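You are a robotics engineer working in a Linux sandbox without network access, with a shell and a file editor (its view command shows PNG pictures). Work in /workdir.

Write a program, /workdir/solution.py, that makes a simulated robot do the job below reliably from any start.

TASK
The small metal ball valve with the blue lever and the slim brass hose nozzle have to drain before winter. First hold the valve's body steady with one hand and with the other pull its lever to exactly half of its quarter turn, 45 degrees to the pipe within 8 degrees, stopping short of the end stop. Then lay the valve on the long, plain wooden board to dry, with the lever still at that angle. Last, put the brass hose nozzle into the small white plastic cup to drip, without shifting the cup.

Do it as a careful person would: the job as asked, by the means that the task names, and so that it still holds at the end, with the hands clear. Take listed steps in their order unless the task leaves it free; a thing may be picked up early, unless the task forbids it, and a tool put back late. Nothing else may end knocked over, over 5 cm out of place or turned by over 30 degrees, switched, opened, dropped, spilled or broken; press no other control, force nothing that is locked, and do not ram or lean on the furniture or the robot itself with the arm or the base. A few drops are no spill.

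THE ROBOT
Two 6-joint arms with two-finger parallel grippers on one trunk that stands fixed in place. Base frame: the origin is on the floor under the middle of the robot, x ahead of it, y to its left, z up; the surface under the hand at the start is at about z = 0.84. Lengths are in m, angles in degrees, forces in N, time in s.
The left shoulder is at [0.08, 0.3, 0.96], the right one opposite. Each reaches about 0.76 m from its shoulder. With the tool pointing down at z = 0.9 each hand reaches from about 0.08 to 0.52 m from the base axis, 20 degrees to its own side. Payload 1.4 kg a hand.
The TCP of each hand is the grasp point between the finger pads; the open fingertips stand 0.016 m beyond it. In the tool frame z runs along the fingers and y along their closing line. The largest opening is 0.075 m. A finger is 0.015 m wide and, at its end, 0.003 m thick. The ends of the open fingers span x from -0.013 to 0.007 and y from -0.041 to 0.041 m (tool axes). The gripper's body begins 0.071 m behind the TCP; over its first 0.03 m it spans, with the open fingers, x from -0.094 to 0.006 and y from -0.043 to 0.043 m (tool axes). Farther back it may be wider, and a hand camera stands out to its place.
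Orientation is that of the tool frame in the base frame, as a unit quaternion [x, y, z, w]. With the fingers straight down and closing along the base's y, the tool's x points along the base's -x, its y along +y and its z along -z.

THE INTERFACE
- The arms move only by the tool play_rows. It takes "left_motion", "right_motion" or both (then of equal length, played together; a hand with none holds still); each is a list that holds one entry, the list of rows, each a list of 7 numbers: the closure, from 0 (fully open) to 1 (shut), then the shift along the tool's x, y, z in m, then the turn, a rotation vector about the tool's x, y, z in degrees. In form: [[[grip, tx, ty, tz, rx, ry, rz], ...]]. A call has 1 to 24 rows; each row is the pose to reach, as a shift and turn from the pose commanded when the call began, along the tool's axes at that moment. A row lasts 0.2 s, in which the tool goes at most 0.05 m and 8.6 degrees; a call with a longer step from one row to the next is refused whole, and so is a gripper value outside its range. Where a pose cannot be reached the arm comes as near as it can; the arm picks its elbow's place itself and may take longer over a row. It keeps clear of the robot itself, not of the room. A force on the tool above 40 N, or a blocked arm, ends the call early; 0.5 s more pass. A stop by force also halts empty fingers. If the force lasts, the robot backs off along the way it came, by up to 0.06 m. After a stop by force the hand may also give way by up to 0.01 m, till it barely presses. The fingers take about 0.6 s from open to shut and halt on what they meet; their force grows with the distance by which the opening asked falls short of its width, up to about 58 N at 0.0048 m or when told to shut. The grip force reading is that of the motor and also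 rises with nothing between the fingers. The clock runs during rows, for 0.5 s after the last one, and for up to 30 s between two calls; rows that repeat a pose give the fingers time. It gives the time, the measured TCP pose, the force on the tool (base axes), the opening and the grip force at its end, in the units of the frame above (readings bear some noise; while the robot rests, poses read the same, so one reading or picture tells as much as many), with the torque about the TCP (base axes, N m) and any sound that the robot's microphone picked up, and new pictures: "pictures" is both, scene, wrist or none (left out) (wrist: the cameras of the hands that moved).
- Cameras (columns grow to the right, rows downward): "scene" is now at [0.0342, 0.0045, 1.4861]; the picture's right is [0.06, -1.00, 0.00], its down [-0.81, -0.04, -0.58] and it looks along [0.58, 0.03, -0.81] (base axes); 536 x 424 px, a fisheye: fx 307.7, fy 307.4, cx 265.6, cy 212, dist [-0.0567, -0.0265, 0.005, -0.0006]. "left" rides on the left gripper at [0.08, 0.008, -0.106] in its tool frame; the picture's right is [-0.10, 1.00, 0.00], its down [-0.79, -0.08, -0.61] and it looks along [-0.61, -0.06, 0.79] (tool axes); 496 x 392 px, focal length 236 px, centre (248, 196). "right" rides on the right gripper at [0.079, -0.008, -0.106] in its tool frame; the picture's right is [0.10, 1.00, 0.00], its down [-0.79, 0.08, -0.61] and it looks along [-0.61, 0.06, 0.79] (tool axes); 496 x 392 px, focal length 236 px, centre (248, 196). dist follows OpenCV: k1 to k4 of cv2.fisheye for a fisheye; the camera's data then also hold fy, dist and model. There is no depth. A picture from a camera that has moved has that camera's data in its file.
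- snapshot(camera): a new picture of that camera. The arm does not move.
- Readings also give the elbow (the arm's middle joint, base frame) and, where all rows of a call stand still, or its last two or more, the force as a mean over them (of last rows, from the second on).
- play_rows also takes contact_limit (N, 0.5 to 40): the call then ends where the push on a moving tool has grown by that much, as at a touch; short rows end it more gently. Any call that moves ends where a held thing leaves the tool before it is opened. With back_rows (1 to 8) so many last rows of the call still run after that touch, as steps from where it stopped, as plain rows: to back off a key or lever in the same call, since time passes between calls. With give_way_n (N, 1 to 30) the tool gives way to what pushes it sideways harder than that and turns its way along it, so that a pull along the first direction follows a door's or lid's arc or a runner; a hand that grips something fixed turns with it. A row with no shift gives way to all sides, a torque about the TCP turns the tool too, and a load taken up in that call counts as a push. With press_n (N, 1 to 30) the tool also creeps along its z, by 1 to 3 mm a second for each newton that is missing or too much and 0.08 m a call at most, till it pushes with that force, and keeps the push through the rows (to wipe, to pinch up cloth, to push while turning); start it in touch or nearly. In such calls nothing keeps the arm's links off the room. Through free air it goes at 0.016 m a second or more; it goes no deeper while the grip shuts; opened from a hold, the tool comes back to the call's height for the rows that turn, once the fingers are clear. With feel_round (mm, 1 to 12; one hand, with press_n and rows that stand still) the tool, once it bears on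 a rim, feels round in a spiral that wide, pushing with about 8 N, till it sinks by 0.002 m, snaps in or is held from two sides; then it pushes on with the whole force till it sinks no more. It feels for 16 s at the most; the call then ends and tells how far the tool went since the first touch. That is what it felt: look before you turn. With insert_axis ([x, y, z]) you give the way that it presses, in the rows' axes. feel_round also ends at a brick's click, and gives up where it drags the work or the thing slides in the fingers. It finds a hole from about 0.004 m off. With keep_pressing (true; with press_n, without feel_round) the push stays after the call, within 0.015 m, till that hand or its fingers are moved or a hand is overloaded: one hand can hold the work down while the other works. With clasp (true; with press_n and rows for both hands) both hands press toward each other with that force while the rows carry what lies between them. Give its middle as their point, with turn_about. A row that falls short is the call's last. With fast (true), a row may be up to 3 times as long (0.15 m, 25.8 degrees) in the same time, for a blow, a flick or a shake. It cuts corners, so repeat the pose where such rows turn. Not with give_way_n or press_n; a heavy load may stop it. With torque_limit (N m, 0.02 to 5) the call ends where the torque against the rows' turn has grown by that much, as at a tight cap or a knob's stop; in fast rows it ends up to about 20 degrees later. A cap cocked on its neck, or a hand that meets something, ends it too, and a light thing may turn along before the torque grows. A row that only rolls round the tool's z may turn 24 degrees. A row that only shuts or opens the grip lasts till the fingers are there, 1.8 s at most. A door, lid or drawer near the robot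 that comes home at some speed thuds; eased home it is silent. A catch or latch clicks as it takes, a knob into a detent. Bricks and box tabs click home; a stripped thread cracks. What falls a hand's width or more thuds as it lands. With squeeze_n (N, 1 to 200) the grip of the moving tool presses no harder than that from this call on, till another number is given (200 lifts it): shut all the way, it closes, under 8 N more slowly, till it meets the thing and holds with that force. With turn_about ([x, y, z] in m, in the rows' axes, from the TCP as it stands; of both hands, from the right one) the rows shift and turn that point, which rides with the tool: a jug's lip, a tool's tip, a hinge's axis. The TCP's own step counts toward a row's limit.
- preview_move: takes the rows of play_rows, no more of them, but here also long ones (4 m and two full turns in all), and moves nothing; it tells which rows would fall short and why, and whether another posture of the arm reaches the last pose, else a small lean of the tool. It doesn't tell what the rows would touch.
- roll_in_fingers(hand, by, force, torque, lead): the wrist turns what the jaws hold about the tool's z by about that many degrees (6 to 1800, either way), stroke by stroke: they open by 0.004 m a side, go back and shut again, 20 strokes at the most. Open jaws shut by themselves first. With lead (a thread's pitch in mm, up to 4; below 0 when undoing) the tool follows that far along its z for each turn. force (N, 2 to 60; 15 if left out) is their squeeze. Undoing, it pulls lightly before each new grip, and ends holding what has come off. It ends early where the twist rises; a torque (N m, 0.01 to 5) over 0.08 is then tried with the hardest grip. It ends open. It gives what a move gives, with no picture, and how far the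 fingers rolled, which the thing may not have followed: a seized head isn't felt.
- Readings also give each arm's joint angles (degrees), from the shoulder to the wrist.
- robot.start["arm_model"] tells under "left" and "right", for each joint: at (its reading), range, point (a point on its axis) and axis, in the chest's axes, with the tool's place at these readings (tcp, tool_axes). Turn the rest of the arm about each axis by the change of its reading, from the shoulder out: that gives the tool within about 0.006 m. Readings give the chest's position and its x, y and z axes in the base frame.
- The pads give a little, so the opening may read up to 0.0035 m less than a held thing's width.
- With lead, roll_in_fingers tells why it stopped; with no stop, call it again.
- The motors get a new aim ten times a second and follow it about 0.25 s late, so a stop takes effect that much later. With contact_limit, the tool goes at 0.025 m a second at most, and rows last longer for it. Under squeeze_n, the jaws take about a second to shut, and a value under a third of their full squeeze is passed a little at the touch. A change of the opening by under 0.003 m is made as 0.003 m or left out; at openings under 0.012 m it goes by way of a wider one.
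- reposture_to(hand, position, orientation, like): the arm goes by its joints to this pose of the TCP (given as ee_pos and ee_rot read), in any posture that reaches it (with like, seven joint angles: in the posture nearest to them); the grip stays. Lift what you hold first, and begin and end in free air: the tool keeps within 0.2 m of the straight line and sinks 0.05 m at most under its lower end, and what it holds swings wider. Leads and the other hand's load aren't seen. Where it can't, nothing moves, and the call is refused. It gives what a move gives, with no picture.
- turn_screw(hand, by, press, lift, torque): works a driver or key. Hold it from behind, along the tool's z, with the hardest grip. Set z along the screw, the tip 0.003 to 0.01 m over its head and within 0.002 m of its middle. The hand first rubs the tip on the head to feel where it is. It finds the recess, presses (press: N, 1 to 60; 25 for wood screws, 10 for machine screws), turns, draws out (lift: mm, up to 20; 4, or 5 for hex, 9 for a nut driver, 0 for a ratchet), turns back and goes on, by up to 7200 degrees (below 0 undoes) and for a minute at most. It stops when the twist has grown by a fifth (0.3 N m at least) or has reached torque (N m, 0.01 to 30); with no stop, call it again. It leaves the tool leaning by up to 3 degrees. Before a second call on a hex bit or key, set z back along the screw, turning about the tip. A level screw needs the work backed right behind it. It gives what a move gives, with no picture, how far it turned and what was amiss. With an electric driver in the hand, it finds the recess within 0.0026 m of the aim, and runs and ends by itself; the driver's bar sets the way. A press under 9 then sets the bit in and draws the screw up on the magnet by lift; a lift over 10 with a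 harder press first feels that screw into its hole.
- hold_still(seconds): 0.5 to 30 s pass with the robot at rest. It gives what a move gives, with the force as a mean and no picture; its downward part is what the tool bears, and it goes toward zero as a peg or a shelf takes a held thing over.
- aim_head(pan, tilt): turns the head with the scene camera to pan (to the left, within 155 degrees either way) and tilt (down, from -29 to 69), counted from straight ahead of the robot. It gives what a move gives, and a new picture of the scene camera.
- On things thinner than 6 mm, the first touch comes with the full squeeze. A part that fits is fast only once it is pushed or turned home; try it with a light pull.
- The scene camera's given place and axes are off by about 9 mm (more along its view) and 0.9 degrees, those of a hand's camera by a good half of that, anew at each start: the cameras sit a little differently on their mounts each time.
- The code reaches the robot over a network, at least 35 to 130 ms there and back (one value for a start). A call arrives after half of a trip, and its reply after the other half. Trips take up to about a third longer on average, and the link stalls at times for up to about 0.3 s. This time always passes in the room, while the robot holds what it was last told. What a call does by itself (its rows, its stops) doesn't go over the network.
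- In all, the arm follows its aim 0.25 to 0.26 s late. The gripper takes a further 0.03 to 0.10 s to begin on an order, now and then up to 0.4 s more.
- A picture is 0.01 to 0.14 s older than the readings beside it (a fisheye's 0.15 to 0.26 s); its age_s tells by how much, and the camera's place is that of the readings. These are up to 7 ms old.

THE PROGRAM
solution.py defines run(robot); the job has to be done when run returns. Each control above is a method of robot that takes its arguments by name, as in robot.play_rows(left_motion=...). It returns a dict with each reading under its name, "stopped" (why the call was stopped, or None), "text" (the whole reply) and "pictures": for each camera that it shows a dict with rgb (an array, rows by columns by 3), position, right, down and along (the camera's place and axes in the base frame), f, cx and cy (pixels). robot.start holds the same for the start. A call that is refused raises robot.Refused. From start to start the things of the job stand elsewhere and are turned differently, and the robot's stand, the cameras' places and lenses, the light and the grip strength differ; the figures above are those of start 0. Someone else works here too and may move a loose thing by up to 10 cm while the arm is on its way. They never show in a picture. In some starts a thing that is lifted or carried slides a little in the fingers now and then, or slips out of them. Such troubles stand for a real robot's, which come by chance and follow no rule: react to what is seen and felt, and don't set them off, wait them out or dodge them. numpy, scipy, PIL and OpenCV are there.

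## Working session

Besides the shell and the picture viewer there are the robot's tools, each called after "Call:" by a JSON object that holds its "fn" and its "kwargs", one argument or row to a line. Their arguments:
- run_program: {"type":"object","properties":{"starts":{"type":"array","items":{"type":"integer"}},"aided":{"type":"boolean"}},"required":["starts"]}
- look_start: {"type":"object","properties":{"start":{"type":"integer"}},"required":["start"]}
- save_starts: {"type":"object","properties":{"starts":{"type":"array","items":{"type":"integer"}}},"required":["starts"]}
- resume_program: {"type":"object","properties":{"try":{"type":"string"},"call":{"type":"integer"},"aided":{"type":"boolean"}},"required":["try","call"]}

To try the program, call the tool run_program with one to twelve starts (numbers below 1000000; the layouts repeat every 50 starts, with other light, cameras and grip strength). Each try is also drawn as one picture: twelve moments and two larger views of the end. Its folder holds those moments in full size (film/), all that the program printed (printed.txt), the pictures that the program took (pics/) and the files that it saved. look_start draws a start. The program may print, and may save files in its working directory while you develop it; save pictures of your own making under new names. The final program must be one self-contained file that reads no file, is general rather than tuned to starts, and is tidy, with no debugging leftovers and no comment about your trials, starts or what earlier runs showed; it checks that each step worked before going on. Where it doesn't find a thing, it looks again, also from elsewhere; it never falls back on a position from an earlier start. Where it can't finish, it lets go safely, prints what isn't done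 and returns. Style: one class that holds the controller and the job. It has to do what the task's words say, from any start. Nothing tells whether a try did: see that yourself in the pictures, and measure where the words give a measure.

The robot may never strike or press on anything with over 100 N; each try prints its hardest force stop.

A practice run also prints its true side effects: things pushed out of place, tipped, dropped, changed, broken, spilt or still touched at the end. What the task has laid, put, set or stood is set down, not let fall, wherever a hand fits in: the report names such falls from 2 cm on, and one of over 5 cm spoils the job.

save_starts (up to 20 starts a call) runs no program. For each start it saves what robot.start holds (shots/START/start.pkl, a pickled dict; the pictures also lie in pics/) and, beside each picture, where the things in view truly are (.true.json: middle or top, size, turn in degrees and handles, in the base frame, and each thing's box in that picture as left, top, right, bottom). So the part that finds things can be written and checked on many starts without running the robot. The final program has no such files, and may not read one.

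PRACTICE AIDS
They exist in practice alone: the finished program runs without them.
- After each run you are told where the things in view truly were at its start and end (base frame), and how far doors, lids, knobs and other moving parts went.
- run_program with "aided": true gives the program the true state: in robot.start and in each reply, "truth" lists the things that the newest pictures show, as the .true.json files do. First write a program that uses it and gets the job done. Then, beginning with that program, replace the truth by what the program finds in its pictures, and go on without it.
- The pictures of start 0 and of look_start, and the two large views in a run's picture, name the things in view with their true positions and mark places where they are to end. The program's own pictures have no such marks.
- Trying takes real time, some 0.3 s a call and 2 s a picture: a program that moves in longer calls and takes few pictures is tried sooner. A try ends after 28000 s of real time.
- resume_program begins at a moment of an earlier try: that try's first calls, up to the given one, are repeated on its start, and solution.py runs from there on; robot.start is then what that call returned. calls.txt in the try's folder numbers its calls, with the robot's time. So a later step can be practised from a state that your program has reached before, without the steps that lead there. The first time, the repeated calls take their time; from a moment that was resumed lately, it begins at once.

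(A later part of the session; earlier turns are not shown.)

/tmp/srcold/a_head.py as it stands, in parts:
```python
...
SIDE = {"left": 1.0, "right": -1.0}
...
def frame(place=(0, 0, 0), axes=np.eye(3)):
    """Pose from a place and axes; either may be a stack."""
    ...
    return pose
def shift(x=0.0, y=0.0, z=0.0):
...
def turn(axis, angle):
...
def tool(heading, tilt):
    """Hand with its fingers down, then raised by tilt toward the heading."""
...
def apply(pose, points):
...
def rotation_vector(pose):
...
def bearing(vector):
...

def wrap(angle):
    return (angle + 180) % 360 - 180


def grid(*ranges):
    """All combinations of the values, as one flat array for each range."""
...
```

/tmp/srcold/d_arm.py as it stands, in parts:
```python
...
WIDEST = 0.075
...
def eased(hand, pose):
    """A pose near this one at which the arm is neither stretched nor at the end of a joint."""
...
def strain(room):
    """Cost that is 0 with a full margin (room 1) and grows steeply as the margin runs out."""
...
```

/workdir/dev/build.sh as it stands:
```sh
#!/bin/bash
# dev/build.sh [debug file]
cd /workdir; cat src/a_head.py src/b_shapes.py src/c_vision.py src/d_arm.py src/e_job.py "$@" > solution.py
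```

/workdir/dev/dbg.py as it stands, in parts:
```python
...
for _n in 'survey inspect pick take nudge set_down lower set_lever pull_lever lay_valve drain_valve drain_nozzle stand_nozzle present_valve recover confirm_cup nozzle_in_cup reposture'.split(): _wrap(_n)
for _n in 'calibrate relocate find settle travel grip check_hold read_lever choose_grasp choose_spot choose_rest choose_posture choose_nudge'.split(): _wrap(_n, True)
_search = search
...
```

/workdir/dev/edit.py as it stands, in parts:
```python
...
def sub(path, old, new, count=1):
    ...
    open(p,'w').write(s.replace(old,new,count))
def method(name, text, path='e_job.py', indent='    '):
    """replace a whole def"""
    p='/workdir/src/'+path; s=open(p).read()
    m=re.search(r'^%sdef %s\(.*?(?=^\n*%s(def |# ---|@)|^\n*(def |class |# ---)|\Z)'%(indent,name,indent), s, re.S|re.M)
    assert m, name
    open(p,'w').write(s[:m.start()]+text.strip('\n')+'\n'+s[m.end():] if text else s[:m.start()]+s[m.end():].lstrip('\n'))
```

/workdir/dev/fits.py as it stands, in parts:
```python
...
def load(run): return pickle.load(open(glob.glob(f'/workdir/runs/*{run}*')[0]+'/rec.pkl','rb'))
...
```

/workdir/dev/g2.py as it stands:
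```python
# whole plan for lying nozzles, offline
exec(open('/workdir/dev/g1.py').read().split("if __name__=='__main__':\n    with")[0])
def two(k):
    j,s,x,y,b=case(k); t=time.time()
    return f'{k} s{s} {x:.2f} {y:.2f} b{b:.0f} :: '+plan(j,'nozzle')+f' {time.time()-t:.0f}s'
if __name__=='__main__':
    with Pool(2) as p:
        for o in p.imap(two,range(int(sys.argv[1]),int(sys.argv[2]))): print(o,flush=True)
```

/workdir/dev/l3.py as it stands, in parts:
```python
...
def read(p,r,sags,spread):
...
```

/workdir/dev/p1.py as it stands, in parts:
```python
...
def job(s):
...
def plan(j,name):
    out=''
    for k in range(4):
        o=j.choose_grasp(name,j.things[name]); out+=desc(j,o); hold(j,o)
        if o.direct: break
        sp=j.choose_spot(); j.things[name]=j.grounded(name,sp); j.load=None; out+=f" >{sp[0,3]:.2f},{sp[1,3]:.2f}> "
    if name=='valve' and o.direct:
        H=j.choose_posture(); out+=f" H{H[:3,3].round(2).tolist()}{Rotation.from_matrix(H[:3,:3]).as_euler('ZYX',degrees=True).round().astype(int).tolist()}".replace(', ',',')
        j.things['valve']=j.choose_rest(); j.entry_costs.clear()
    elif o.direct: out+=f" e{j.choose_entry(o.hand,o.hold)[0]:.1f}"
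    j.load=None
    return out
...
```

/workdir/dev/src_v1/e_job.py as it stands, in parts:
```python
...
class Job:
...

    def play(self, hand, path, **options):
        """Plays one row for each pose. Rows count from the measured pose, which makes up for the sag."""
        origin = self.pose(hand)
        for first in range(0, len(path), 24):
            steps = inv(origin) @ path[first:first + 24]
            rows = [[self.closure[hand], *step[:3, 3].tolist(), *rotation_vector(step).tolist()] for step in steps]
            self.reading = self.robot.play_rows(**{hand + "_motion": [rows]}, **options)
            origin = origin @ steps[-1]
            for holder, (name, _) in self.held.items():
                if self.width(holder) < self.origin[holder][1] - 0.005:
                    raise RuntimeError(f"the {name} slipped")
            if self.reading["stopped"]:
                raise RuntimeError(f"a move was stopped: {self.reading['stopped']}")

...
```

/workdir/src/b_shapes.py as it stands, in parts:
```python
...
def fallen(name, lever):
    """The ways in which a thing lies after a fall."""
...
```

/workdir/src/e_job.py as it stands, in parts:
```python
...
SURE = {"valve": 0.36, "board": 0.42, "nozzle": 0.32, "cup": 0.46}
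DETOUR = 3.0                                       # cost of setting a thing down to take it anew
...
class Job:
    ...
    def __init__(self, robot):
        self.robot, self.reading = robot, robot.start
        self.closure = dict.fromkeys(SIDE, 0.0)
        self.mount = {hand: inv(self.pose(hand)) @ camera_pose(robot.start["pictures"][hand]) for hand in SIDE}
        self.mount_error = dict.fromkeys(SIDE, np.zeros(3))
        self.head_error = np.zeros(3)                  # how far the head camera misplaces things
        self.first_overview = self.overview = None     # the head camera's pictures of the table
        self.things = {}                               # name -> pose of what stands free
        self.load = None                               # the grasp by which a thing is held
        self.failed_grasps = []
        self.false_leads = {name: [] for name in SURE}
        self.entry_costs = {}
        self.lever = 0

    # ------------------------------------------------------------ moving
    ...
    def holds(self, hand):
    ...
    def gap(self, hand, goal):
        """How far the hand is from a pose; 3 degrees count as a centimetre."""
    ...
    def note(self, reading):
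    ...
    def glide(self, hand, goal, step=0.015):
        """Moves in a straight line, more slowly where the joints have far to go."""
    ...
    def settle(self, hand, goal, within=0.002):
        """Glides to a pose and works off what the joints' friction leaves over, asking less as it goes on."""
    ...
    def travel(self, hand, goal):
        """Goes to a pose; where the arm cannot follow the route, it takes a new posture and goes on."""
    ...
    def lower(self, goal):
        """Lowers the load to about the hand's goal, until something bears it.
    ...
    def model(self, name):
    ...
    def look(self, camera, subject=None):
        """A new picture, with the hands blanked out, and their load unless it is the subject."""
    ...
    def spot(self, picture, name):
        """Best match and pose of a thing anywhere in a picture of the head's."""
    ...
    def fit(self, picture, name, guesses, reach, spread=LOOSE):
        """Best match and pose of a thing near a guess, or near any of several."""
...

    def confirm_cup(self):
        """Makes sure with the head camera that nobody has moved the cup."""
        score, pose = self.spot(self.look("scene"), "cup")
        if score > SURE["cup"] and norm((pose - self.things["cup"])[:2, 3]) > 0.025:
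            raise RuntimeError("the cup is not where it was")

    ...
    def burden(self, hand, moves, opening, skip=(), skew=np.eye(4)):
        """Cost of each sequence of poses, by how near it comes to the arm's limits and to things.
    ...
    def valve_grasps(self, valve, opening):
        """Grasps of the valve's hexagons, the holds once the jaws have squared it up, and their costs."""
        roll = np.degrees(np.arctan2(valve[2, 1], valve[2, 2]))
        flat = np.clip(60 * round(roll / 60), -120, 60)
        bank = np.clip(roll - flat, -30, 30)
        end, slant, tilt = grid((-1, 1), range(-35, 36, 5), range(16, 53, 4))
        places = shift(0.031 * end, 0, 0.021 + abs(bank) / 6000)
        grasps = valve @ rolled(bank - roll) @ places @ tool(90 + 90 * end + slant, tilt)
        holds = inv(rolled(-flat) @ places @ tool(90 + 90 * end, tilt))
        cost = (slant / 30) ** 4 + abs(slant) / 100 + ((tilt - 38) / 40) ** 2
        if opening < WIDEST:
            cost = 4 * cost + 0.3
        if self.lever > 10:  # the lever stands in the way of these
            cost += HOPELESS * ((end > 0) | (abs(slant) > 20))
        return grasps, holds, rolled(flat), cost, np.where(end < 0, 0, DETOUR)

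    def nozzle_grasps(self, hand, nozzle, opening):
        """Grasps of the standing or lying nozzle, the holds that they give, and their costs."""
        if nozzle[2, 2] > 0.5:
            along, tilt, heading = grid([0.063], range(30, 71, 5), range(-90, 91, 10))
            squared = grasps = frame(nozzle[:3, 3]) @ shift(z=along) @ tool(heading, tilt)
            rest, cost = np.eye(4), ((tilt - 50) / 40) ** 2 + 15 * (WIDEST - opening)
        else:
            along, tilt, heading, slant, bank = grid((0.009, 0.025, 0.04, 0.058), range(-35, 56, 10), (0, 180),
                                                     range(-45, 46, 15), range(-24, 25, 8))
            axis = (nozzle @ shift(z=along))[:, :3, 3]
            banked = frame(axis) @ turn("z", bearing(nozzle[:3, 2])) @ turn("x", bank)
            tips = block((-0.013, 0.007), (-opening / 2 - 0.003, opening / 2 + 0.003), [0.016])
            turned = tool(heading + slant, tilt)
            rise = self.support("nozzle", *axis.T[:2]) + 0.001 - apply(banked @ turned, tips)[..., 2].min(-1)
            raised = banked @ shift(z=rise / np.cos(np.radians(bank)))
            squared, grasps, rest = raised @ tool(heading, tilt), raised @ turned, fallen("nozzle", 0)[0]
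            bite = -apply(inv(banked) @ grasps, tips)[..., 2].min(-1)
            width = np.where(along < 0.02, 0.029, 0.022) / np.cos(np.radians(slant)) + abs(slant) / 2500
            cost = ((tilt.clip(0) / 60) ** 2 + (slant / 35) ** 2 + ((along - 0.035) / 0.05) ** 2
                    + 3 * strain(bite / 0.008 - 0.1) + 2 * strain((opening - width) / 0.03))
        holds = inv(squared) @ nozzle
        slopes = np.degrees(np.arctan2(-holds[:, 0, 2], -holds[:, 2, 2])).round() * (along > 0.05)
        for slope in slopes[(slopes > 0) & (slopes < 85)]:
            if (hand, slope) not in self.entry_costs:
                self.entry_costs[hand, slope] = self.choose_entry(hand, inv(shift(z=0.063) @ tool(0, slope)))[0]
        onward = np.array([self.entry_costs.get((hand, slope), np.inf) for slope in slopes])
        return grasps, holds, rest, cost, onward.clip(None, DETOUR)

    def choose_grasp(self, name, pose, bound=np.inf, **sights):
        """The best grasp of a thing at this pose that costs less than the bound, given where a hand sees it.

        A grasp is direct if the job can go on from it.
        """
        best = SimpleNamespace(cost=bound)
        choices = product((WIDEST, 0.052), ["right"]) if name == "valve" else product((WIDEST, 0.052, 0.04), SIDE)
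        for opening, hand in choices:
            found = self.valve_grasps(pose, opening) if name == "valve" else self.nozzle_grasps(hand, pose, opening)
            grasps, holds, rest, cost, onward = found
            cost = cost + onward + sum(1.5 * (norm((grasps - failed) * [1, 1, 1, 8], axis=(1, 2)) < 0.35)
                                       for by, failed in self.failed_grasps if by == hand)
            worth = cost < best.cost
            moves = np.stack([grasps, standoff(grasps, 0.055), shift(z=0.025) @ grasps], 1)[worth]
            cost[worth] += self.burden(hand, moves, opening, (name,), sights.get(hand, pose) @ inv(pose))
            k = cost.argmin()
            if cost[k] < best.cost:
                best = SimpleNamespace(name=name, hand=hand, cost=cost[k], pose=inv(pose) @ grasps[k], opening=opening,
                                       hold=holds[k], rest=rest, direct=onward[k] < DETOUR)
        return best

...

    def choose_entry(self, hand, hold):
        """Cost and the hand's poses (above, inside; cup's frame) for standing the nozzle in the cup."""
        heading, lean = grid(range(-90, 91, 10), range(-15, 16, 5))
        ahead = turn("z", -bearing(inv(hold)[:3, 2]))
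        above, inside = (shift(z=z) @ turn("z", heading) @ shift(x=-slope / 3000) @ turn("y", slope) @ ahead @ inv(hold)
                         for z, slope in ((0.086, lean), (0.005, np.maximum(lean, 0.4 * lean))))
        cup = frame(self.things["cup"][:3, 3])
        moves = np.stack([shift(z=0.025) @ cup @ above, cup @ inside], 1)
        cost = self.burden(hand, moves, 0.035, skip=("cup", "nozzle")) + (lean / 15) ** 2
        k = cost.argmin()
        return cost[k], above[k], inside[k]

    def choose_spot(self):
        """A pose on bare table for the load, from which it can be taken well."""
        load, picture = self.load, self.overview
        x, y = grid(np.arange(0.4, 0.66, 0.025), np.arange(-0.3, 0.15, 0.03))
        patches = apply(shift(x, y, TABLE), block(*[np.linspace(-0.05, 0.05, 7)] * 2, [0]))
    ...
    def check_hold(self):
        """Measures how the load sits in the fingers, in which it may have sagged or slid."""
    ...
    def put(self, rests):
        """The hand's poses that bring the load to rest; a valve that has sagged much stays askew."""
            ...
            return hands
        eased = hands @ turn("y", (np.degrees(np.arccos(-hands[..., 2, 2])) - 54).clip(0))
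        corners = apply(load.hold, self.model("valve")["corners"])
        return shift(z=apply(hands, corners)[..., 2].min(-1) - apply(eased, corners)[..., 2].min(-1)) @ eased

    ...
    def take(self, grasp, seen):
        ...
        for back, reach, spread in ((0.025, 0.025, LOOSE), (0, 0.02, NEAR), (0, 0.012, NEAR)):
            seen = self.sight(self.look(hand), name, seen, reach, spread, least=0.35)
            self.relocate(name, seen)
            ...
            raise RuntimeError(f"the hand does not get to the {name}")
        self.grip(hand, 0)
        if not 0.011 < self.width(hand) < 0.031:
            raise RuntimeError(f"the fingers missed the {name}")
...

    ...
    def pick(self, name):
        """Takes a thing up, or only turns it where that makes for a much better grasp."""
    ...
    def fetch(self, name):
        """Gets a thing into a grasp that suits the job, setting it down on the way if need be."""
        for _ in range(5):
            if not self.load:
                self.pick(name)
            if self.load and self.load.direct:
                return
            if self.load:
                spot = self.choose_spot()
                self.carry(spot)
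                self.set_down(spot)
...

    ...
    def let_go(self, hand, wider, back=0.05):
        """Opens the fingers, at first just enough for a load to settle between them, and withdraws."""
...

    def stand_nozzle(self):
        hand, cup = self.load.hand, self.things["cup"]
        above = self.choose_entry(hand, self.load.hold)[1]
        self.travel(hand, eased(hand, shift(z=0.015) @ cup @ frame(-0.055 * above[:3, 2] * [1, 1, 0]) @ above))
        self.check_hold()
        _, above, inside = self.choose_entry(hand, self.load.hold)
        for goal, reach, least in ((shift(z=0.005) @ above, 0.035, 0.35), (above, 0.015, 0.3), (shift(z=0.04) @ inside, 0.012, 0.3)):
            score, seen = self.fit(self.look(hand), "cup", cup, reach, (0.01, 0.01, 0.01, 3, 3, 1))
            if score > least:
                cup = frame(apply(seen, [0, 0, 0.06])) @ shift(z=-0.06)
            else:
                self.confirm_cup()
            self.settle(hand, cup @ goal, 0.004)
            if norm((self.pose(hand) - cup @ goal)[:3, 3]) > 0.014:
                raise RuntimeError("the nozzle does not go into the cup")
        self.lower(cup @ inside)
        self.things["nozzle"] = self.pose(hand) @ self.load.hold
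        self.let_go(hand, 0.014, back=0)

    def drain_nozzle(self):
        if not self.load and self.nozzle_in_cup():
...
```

```bash
cd /workdir && cat > /tmp/e.py <<'EOF'
import sys; sys.path.insert(0,'/workdir/dev')
from edit import *
method('play','''
    def play(self, hand, path, **options):
        """Plays one row for each pose. Rows count from the measured pose, which makes up for the sag."""
        origin = self.pose(hand)
        for first in range(0, len(path), 24):
            steps = inv(origin) @ path[first:first + 24]
            rows = [[self.closure[hand], *step[:3, 3].tolist(), *rotation_vector(step).tolist()] for step in steps]
            self.note(self.robot.play_rows(**{hand + "_motion": [rows]}, **options))
            origin = origin @ steps[-1]
            if "out of reach" in self.reading["text"] or self.gap(hand, origin) > 0.04:
                return
''')
method('grip','''
    def grip(self, hand, opening, **options):
        self.closure[hand] = float(np.clip(1 - opening / WIDEST, 0, 1))
        with suppress(RuntimeError):  # the next move tells if anything is amiss
            self.play(hand, np.array([self.pose(hand)] * 4), **options)
''')
sub('a_head.py','''def wrap(angle):''','''def steepened(hand, most):
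    """The hand, turned about its grasp point until its tilt is no more than this."""
    return hand @ turn("y", (np.degrees(np.arccos(-hand[..., 2, 2])) - most).clip(0))


def wrap(angle):''')
sub('e_job.py','''        eased = hands @ turn("y", (np.degrees(np.arccos(-hands[..., 2, 2])) - 54).clip(0))
        corners = apply(load.hold, self.model("valve")["corners"])
        return shift(z=apply(hands, corners)[..., 2].min(-1) - apply(eased, corners)[..., 2].min(-1)) @ eased''',
'''        askew, corners = steepened(hands, 54), apply(load.hold, self.model("valve")["corners"])
        return shift(z=apply(hands, corners)[..., 2].min(-1) - apply(askew, corners)[..., 2].min(-1)) @ askew''')
sub('e_job.py','''seen, reach, spread, least=0.35)''','''seen, reach, spread, least=0.31)''')
sub('e_job.py','''        self.grip(hand, 0)
        if not 0.011''','''        if name == "nozzle" and seen[2, 2] < 0.5:  # the fingertips have to get below its middle
            self.glide(hand, shift(z=-0.006) @ self.pose(hand))
        for squeeze in (6, 200):  # gently at first, so that nothing is flicked away
            self.grip(hand, 0, squeeze_n=squeeze)
        if not 0.011''')
method('choose_entry','''
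    def choose_entry(self, hand, hold):
        """Cost and the hand's poses (above, inside; cup's frame) for standing the nozzle in the cup."""
        heading, lean = grid(range(-90, 91, 10), range(-15, 16, 5))
        upright = turn("z", -bearing(inv(hold)[:3, 2])) @ inv(hold)
        above, inside = (shift(z=z) @ turn("z", heading) @ shift(x=-slope / 3000) @ turn("y", slope) @ upright
                         for z, slope in ((0.086, lean), (0.005, np.maximum(lean, 0.4 * lean))))
        back = np.linspace(0, 0.07, 24)
        fingers = apply(inside, np.column_stack([0.007 + 0 * back, 0.019 + 0.22 * back, 0.016 - back]))
        over_rim = np.where(norm(fingers[..., :2], axis=-1) > 0.03, fingers[..., 2] - 0.066, 1).min(-1)
        cup = frame(self.things["cup"][:3, 3])
        moves = np.stack([shift(z=0.025) @ cup @ above, cup @ inside], 1)
        cost = self.burden(hand, moves, 0.035, skip=("cup", "nozzle")) + (lean / 15) ** 2 + strain(over_rim / 0.012) / 2
        k = cost.argmin()
        return cost[k], above[k], inside[k]
''')
sub('e_job.py','''        for slope in slopes[(slopes > 0) & (slopes < 85)]:
            if (hand, slope) not in self.entry_costs:
                self.entry_costs[hand, slope] = self.choose_entry(hand, inv(shift(z=0.063) @ tool(0, slope)))[0]
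        onward = np.array([self.entry_costs.get((hand, slope), np.inf) for slope in slopes])
        return grasps, holds, rest, cost, onward.clip(None, DETOUR)''','''        slopes, first, which = np.unique(slopes, return_index=True, return_inverse=True)
        for slope, hold in zip(slopes, holds[first]):
            if 0 < slope < 85 and (hand, slope) not in self.entry_costs:
                self.entry_costs[hand, slope] = self.choose_entry(hand, hold)[0]
        onward = np.array([self.entry_costs.get((hand, slope), np.inf) for slope in slopes])[which]
        return grasps, holds, rest, cost, onward.clip(None, DETOUR)''')
sub('e_job.py','''            cost = ((tilt.clip(0) / 60) ** 2 + (slant / 35) ** 2 + ((along - 0.035) / 0.05) ** 2
''','''            cost = ((tilt.clip(0) / 60) ** 2 + (slant / (45 - 300 * along)) ** 2 + ((along - 0.03) / 0.05) ** 2
''')
method('confirm_cup','''
    def sight_cup(self, cup, reach):
        """Match and pose of the cup near a guess, from the camera of the hand that holds the nozzle."""
        score, seen = self.fit(self.look(self.load.hand), "cup", cup, reach, (0.01, 0.01, 0.01, 3, 3, 1))
        return score, frame(apply(seen, [0, 0, 0.06])) @ shift(z=-0.06)

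    def find_cup(self):
        """Pose of the cup from the hand that holds the nozzle: one clear sight, or two faint ones that agree."""
        hand, cup, sights = self.load.hand, self.things["cup"], []
        above = self.choose_entry(hand, self.load.hold)[1]
        ahead = turn("z", bearing(above[:3, 2]))
        for offset, tilt in (((-0.045, 0, 0.015), 38), ((-0.06, 0.03, 0.02), 30), ((-0.06, -0.03, 0.02), 30)):
            self.travel(hand, eased(hand, frame(cup[:3, 3] + apply(ahead, offset)) @ steepened(above, tilt)))
            score, seen = self.sight_cup(cup, 0.06)
            if score > 0.42 or (score > 0.25 and any(norm(seen - other) < 0.012 for other in sights)):
                return seen
            sights.append(seen)
        raise RuntimeError("the cup is not where it was")

    def confirm_cup(self):
        """Makes sure with the head camera that nobody has moved the cup."""
        score, pose = self.spot(self.look("scene"), "cup")
        if score > SURE["cup"] and norm((pose - self.things["cup"])[:2, 3]) > 0.025:
            raise RuntimeError("the cup is not where it was")
''')
method('stand_nozzle','''
    def stand_nozzle(self):
        hand, cup = self.load.hand, self.find_cup()
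        self.check_hold()
        _, above, inside = self.choose_entry(hand, self.load.hold)
        self.settle(hand, shift(z=0.01) @ cup @ above, 0.006)
        for goal in (above, shift(z=0.04) @ inside):
            score, seen = self.sight_cup(cup, 0.015)
            if score > 0.33:
                cup = seen
            else:
                self.confirm_cup()
            self.settle(hand, cup @ goal, 0.004)
            if norm((self.pose(hand) - cup @ goal)[:3, 3]) > 0.014:
                raise RuntimeError("the nozzle does not go into the cup")
        self.lower(cup @ inside)
        self.glide(hand, shift(z=0.004) @ self.pose(hand))  # takes the push off the cup
        self.things["nozzle"] = self.pose(hand) @ self.load.hold
        self.let_go(hand, 0.014, back=0)
''')
EOF
python3 /tmp/e.py; sed -i "s/for _n in 'calibrate relocate find /for _n in 'calibrate relocate find find_cup /" dev/dbg.py
export OMP_NUM_THREADS=1 OPENBLAS_NUM_THREADS=1; timeout 550 python3 dev/g2.py 0 8
cat > /tmp/t.py <<'EOF'
exec(open('/workdir/dev/p1.py').read().split("if __name__")[0])
for s in (0,17,24):
    j=job(s)
    for nm,P in (('stand',j.things['nozzle']),('lie',shift(.45,0,.84)@fallen('nozzle',0)[0]@shift()),('lie2',shift(.45,0,.84)@turn('z',180)@fallen('nozzle',0)[0])):
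        o=j.choose_grasp('nozzle',P); c,a,i=j.choose_entry(o.hand,o.hold)
        print(s,nm,o.direct,round(o.cost,2),round(c,2),'tilt',np.degrees(np.arccos(-i[2,2])).round(),'lean',np.degrees(np.arccos((i@o.hold)[2,2])).round(),(i[:3,3]*1000).round())
EOF
python3 /tmp/t.py
```

```text
0 s17 0.60 0.09 b143 :: 3.7 l - h-12 t38 o52 cl21 >0.53,-0.01> 3.1 r - h83 t26 o52 cl22 >0.53,-0.01> 3.1 r - h83 t26 o52 cl22 >0.53,-0.01> 3.1 r - h83 t26 o52 cl22 >0.53,-0.01>  69s
1 s18 0.61 0.15 b130 :: 9.7 l - h11 t38 o75 cl1 >0.46,0.11> 3.1 l - h-20 t5 o75 cl21 >0.45,0.15> 3.0 l - h50 t25 o75 cl22 >0.46,0.15> 3.0 l - h40 t25 o75 cl22 >0.46,0.15>  37s
2 s19 0.38 -0.05 b155 :: 3.2 r - h97 t9 o52 cl20 >0.43,-0.09> 3.1 r - h-40 t5 o75 cl21 >0.43,-0.09> 3.1 r - h-40 t5 o75 cl21 >0.43,-0.09> 3.1 r - h-40 t5 o75 cl21 >0.43,-0.09>  100s
3 s21 0.61 0.15 b106 :: 4.6 l - h-31 t30 o75 cl16 >0.51,0.05> 3.1 l - h-83 t17 o52 cl22 >0.51,0.05> 3.1 l - h-83 t17 o52 cl22 >0.51,0.05> 3.1 l - h-83 t17 o52 cl22 >0.51,0.05>  63s
4 s23 0.53 0.05 b150 :: 3.3 l - h-30 t25 o52 cl20 >0.55,-0.01> 3.4 l - h-43 t26 o52 cl19 >0.55,-0.01> 3.4 l - h-43 t26 o52 cl19 >0.55,-0.01> 3.4 l - h-43 t26 o52 cl19 >0.55,-0.01>  9s
5 s24 0.65 -0.13 b-30 :: 3.6 r - h-33 t34 o75 cl19 >0.50,-0.10> 3.1 r - h90 t25 o75 cl22 >0.50,-0.10> 3.1 r - h90 t25 o75 cl22 >0.50,-0.10> 3.1 r - h90 t25 o75 cl22 >0.50,-0.10>  52s
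6 s12 0.67 0.12 b75 :: 7.5 l - h18 t42 o52 cl10 >0.46,-0.05> 3.1 l - h13 t26 o52 cl22 >0.46,-0.05> 3.1 l - h13 t26 o52 cl22 >0.46,-0.05> 3.1 l - h13 t26 o52 cl22 >0.46,-0.05>  21s
7 s9 0.63 -0.01 b-70 :: 4.4 l - h-48 t48 o75 cl12 >0.52,-0.12> 3.0 r - h-50 t25 o75 cl22 >0.52,-0.12> 3.0 r - h-50 t25 o75 cl22 >0.52,-0.12> 3.0 r - h-50 t25 o75 cl22 >0.52,-0.12>  65s
0 stand True 0.04 0.02 tilt 45.0 lean 0.0 [-0. -0. 68.]
0 lie False 6.87 138.47 tilt 118.0 lean 15.0 [ -6. -19.  16.]
0 lie2 False 47.66 48.42 tilt 48.0 lean 15.0 [-10.  28.  17.]
17 stand True 0.15 0.13 tilt 50.0 lean 5.0 [ 2. -3. 68.]
17 lie False 3.71 63.77 tilt 108.0 lean 15.0 [-0. -0. 62.]
17 lie2 False 3.2 52.05 tilt 68.0 lean 15.0 [-1.  8. 30.]
24 stand True 1.58 0.31 tilt 60.0 lean 5.0 [ 2. -3. 68.]
24 lie False 47.66 103.16 tilt 118.0 lean 15.0 [-22. -19.  17.]
24 lie2 False 4.6 100.92 tilt 68.0 lean 5.0 [-8. -1. 14.]
```

```bash
cd /workdir && cat > /tmp/e.py <<'EOF'
import sys; sys.path.insert(0,'/workdir/dev')
from edit import *
sub('e_job.py','''        slopes, first, which = np.unique(slopes, return_index=True, return_inverse=True)
        for slope, hold in zip(slopes, holds[first]):
            if 0 < slope < 85 and (hand, slope) not in self.entry_costs:
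                self.entry_costs[hand, slope] = self.choose_entry(hand, hold)[0]
        onward = np.array([self.entry_costs.get((hand, slope), np.inf) for slope in slopes])[which]
        return grasps, holds, rest, cost, onward.clip(None, DETOUR)''','''        onward = np.full(len(cost), DETOUR)
        for slope in set(slopes[(slopes > 0) & (slopes < 85)]):
            alike = slopes == slope
            if (hand, slope) not in self.entry_costs:
                self.entry_costs[hand, slope] = self.choose_entry(hand, holds[alike][cost[alike].argmin()])[0]
            onward[alike] = min(self.entry_costs[hand, slope], DETOUR)
        return grasps, holds, rest, cost, onward''')
EOF
python3 /tmp/e.py
cat > /tmp/t.py <<'EOF'
exec(open('/workdir/dev/p1.py').read().split("if __name__")[0])
for s in (0,17,24):
    j=job(s); del j.things['valve'], j.things['board']
    for nm,P in (('lie',shift(.45,0,.84)@turn('z',140)@fallen('nozzle',0)[0]),):
        for hand in SIDE:
            g,h,r,c,on=j.nozzle_grasps(hand,P,.075)
            sl=np.degrees(np.arctan2(-h[:, 0, 2], -h[:, 2, 2])).round()
            for slope in (43,53,63,73):
                a=(sl==slope)&(on<3)
                if not a.any(): print(s,hand,slope,'none', j.entry_costs.get((hand,slope))); continue
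                k=np.flatnonzero(a)[c[a].argmin()]; cc,ab,i=j.choose_entry(hand,h[k])
                print(s,hand,slope,round(c[k],2),round(cc,2),'tilt',np.degrees(np.arccos(-i[2,2])).round(),'lean',np.degrees(np.arccos((i@h[k])[2,2])).round(),(i[:3,3]*1000).round())
EOF
python3 /tmp/t.py; export OMP_NUM_THREADS=1 OPENBLAS_NUM_THREADS=1; timeout 500 python3 dev/g2.py 0 8
```

```text
0 left 43 none None
0 left 53 none None
0 left 63 0.48 2.7 tilt 48.0 lean 15.0 [-2.  3. 63.]
0 left 73 none 3.0951453656606027
0 right 43 none None
0 right 53 none None
0 right 63 none 5.367576097193999
0 right 73 none 4.189231907619849
17 left 43 none None
17 left 53 none None
17 left 63 0.48 2.7 tilt 48.0 lean 15.0 [-2.  3. 63.]
17 left 73 none 3.0951453656606027
17 right 43 none None
17 right 53 none None
17 right 63 none 7.950738214448737
17 right 73 none 6.957708969793323
24 left 43 none None
24 left 53 none None
24 left 63 0.48 2.7 tilt 48.0 lean 15.0 [-3.  2. 63.]
24 left 73 none 3.0951453656606027
24 right 43 none None
24 right 53 none None
24 right 63 none 9.424790460258404
24 right 73 none 19.399642383072717
0 s17 0.60 0.09 b143 :: 3.7 l - h-12 t38 o52 cl21 >0.53,-0.01> 3.1 r - h83 t26 o52 cl22 >0.53,-0.01> 3.1 r - h83 t26 o52 cl22 >0.53,-0.01> 3.1 r - h83 t26 o52 cl22 >0.53,-0.01>  70s
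1 s18 0.61 0.15 b130 :: 9.7 l - h11 t38 o75 cl1 >0.46,0.11> 3.1 l - h-20 t5 o75 cl21 >0.45,0.15> 3.0 l - h50 t25 o75 cl22 >0.46,0.15> 3.0 l - h40 t25 o75 cl22 >0.46,0.15>  38s
2 s19 0.38 -0.05 b155 :: 3.2 r - h97 t9 o52 cl20 >0.43,-0.09> 3.1 r - h-40 t5 o75 cl21 >0.43,-0.09> 3.1 r - h-40 t5 o75 cl21 >0.43,-0.09> 3.1 r - h-40 t5 o75 cl21 >0.43,-0.09>  108s
3 s21 0.61 0.15 b106 :: 4.6 l - h-31 t30 o75 cl16 >0.51,0.05> 3.1 l - h-83 t17 o52 cl22 >0.51,0.05> 3.1 l - h-83 t17 o52 cl22 >0.51,0.05> 3.1 l - h-83 t17 o52 cl22 >0.51,0.05>  60s
4 s23 0.53 0.05 b150 :: 3.3 l - h-30 t25 o52 cl20 >0.55,-0.01> 3.4 l - h-43 t26 o52 cl19 >0.55,-0.01> 3.4 l - h-43 t26 o52 cl19 >0.55,-0.01> 3.4 l - h-43 t26 o52 cl19 >0.55,-0.01>  9s
5 s24 0.65 -0.13 b-30 :: 3.6 r - h-33 t34 o75 cl19 >0.50,-0.10> 3.1 r - h90 t25 o75 cl22 >0.50,-0.10> 3.1 r - h90 t25 o75 cl22 >0.50,-0.10> 3.1 r - h90 t25 o75 cl22 >0.50,-0.10>  51s
6 s12 0.67 0.12 b75 :: 7.5 l - h18 t42 o52 cl10 >0.46,-0.05> 3.1 l - h13 t26 o52 cl22 >0.46,-0.05> 3.1 l - h13 t26 o52 cl22 >0.46,-0.05> 3.1 l - h13 t26 o52 cl22 >0.46,-0.05>  17s
7 s9 0.63 -0.01 b-70 :: 4.4 l - h-48 t48 o75 cl12 >0.52,-0.12> 3.0 r - h-50 t25 o75 cl22 >0.52,-0.12> 3.0 r - h-50 t25 o75 cl22 >0.52,-0.12> 3.0 r - h-50 t25 o75 cl22 >0.52,-0.12>  72s
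```

```bash
cd /workdir && cat > /tmp/e.py <<'EOF'
import sys; sys.path.insert(0,'/workdir/dev')
from edit import *
sub('e_job.py','0.019 + 0.22 * back','0.017 + 0.22 * back')
sub('e_job.py','''        cost = self.burden(hand, moves, 0.035, skip=("cup", "nozzle")) + (lean / 15) ** 2 + strain(over_rim / 0.012) / 2
''','''        cost = self.burden(hand, moves, 0.035, skip=("cup", "nozzle"))
        cost += (lean / 15) ** 2 + ((0.008 - over_rim) / 0.012).clip(0) ** 2
''')
sub('e_job.py','self.let_go(hand, 0.014, back=0)','self.let_go(hand, 0.009, back=0)')
EOF
python3 /tmp/e.py; python3 /tmp/t.py | grep -v none; export OMP_NUM_THREADS=1 OPENBLAS_NUM_THREADS=1; timeout 500 python3 dev/g2.py 0 8
```

```text
0 left 63 0.48 1.16 tilt 53.0 lean 10.0 [-2.  6. 63.]
0 left 73 0.48 1.65 tilt 58.0 lean 15.0 [-1.  3. 63.]
0 right 63 0.48 1.67 tilt 58.0 lean 5.0 [-8. -7. 62.]
0 right 73 0.48 1.71 tilt 63.0 lean 10.0 [-5. -3. 63.]
17 left 63 0.48 1.16 tilt 53.0 lean 10.0 [-3.  6. 63.]
17 left 73 0.48 1.65 tilt 58.0 lean 15.0 [-1.  3. 63.]
24 left 63 0.48 1.16 tilt 53.0 lean 10.0 [-4.  5. 63.]
24 left 73 0.48 1.65 tilt 58.0 lean 15.0 [-1.  3. 63.]
0 s17 0.60 0.09 b143 :: 3.7 l - h-12 t38 o52 cl21 >0.49,-0.07> 1.8 l D h-100 t35 o52 cl19 e1.2 17s
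1 s18 0.61 0.15 b130 :: 9.7 l - h11 t38 o75 cl1 >0.44,0.14> 1.8 l D h30 t35 o75 cl19 e1.2 11s
2 s19 0.38 -0.05 b155 :: 3.2 r - h97 t9 o52 cl20 >0.44,-0.11> 1.8 l D h10 t35 o75 cl19 e1.2 27s
3 s21 0.61 0.15 b106 :: 4.6 l - h-31 t30 o75 cl16 >0.49,0.08> 1.8 l D h30 t35 o75 cl19 e1.2 30s
4 s23 0.53 0.05 b150 :: 3.3 l - h-30 t25 o52 cl20 >0.55,-0.01> 3.4 l - h-43 t26 o52 cl19 >0.55,-0.01> 3.4 l - h-43 t26 o52 cl19 >0.55,-0.01> 3.4 l - h-43 t26 o52 cl19 >0.55,-0.01>  11s
5 s24 0.65 -0.13 b-30 :: 3.6 r - h-33 t34 o75 cl19 >0.50,-0.10> 3.1 r - h90 t25 o75 cl22 >0.50,-0.10> 3.1 r - h90 t25 o75 cl22 >0.50,-0.10> 3.1 r - h90 t25 o75 cl22 >0.50,-0.10>  64s
6 s12 0.67 0.12 b75 :: 7.5 l - h18 t42 o52 cl10 >0.46,-0.05> 3.1 l - h13 t26 o52 cl22 >0.46,-0.05> 3.1 l - h13 t26 o52 cl22 >0.46,-0.05> 3.1 l - h13 t26 o52 cl22 >0.46,-0.05>  25s
7 s9 0.63 -0.01 b-70 :: 4.4 l - h-48 t48 o75 cl12 >0.52,-0.12> 3.0 r - h-50 t25 o75 cl22 >0.52,-0.12> 3.0 r - h-50 t25 o75 cl22 >0.52,-0.12> 3.0 r - h-50 t25 o75 cl22 >0.52,-0.12>  85s
```

```bash
cd /workdir && cat > /tmp/e.py <<'EOF'
import sys; sys.path.insert(0,'/workdir/dev')
from edit import *
sub('e_job.py','''        self.entry_costs = {}
''','''        self.entry_costs = {}
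        self.detour = DETOUR
''')
sub('e_job.py','np.where(end < 0, 0, DETOUR)','np.where(end < 0, 0, np.inf)')
sub('e_job.py','onward = np.full(len(cost), DETOUR)','onward = np.full(len(cost), np.inf)')
sub('e_job.py','onward[alike] = min(self.entry_costs[hand, slope], DETOUR)','onward[alike] = self.entry_costs[hand, slope]')
sub('e_job.py','''            cost = cost + onward + sum(1.5 * (norm((grasps - failed) * [1, 1, 1, 8], axis=(1, 2)) < 0.35)
                                       for by, failed in self.failed_grasps if by == hand)
''','''            cost += onward.clip(None, self.detour)
            cost += sum(1.5 * (norm((grasps - failed) * [1, 1, 1, 8], axis=(1, 2)) < 0.35)
                        for by, failed in self.failed_grasps if by == hand)
''')
sub('e_job.py','direct=onward[k] < DETOUR','direct=onward[k] < self.detour')
sub('e_job.py','''        for _ in range(5):
            if not self.load:
                self.pick(name)''','''        self.detour = DETOUR
        for _ in range(5):
            if not self.load:
                self.pick(name)''')
sub('e_job.py','''            if self.load:
                spot = self.choose_spot()''','''            if self.load:
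                self.detour += DETOUR
                spot = self.choose_spot()''')
s=open('/workdir/dev/p1.py').read().replace("        sp=j.choose_spot()","        j.detour+=3; sp=j.choose_spot()").replace("    out=''\n","    out=''; j.detour=3\n"); open('/workdir/dev/p1.py','w').write(s)
EOF
python3 /tmp/e.py; export OMP_NUM_THREADS=1 OPENBLAS_NUM_THREADS=1; timeout 550 python3 dev/g2.py 2 14
```

```text
2 s19 0.38 -0.05 b155 :: 3.2 r - h97 t9 o52 cl20 >0.44,-0.11> 1.8 l D h10 t35 o75 cl19 e1.2 26s
3 s21 0.61 0.15 b106 :: 4.6 l - h-31 t30 o75 cl16 >0.49,0.08> 1.8 l D h30 t35 o75 cl19 e1.2 29s
4 s23 0.53 0.05 b150 :: 3.3 l - h-30 t25 o52 cl20 >0.53,0.08> 2.8 l D h-90 t35 o40 cl8 e1.2 4s
5 s24 0.65 -0.13 b-30 :: 3.6 r - h-33 t34 o75 cl19 >0.53,-0.07> 3.2 l D h-90 t25 o52 cl16 e1.7 17s
6 s12 0.67 0.12 b75 :: 7.5 l - h18 t42 o52 cl10 >0.43,-0.07> 4.0 l D h-105 t25 o52 cl4 e1.7 13s
7 s9 0.63 -0.01 b-70 :: 4.4 l - h-48 t48 o75 cl12 >0.52,-0.12> 6.0 r - h-50 t25 o75 cl22 >0.45,-0.19> 2.8 l D h-105 t35 o75 cl19 e1.2 46s
8 s17 0.53 0.10 b160 :: 3.3 l - h-20 t25 o52 cl20 >0.51,0.08> 2.9 l D h-80 t35 o40 cl9 e1.2 14s
9 s9 0.57 0.13 b355 :: 3.7 l - h-20 t15 o75 cl15 >0.38,-0.04> 6.1 r - h10 t5 o52 cl21 >0.41,-0.19> 2.2 l D h-110 t35 o75 cl19 e1.2 46s
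10 s10 0.66 0.02 b218 :: 11.4 r - h35 t52 o40 cl1 >0.49,-0.05> 1.8 l D h20 t35 o75 cl19 e1.2 49s
11 s11 0.59 0.05 b47 :: 3.7 l - h17 t28 o75 cl21 >0.46,-0.02> 2.5 r D h95 t25 o75 cl22 e1.7 8s
12 s12 0.55 0.16 b323 :: 4.3 l - h-7 t15 o75 cl12 >0.41,-0.02> 6.1 r - h-10 t15 o52 cl21 >0.43,-0.16> 2.5 l D h-105 t35 o75 cl17 e1.2 47s
13 s13 0.66 0.13 b293 :: 6.0 l - h-33 t42 o40 cl5 >0.44,-0.06> 6.0 r - h-40 t25 o75 cl22 >0.43,-0.13> 2.9 l D h-105 t25 o52 cl18 e1.7 62s
```

```bash
cd /workdir && dev/build.sh dev/dbg.py && rm -rf dev/src_v5 && cp -r src dev/src_v5
```

```text
(no output)
```

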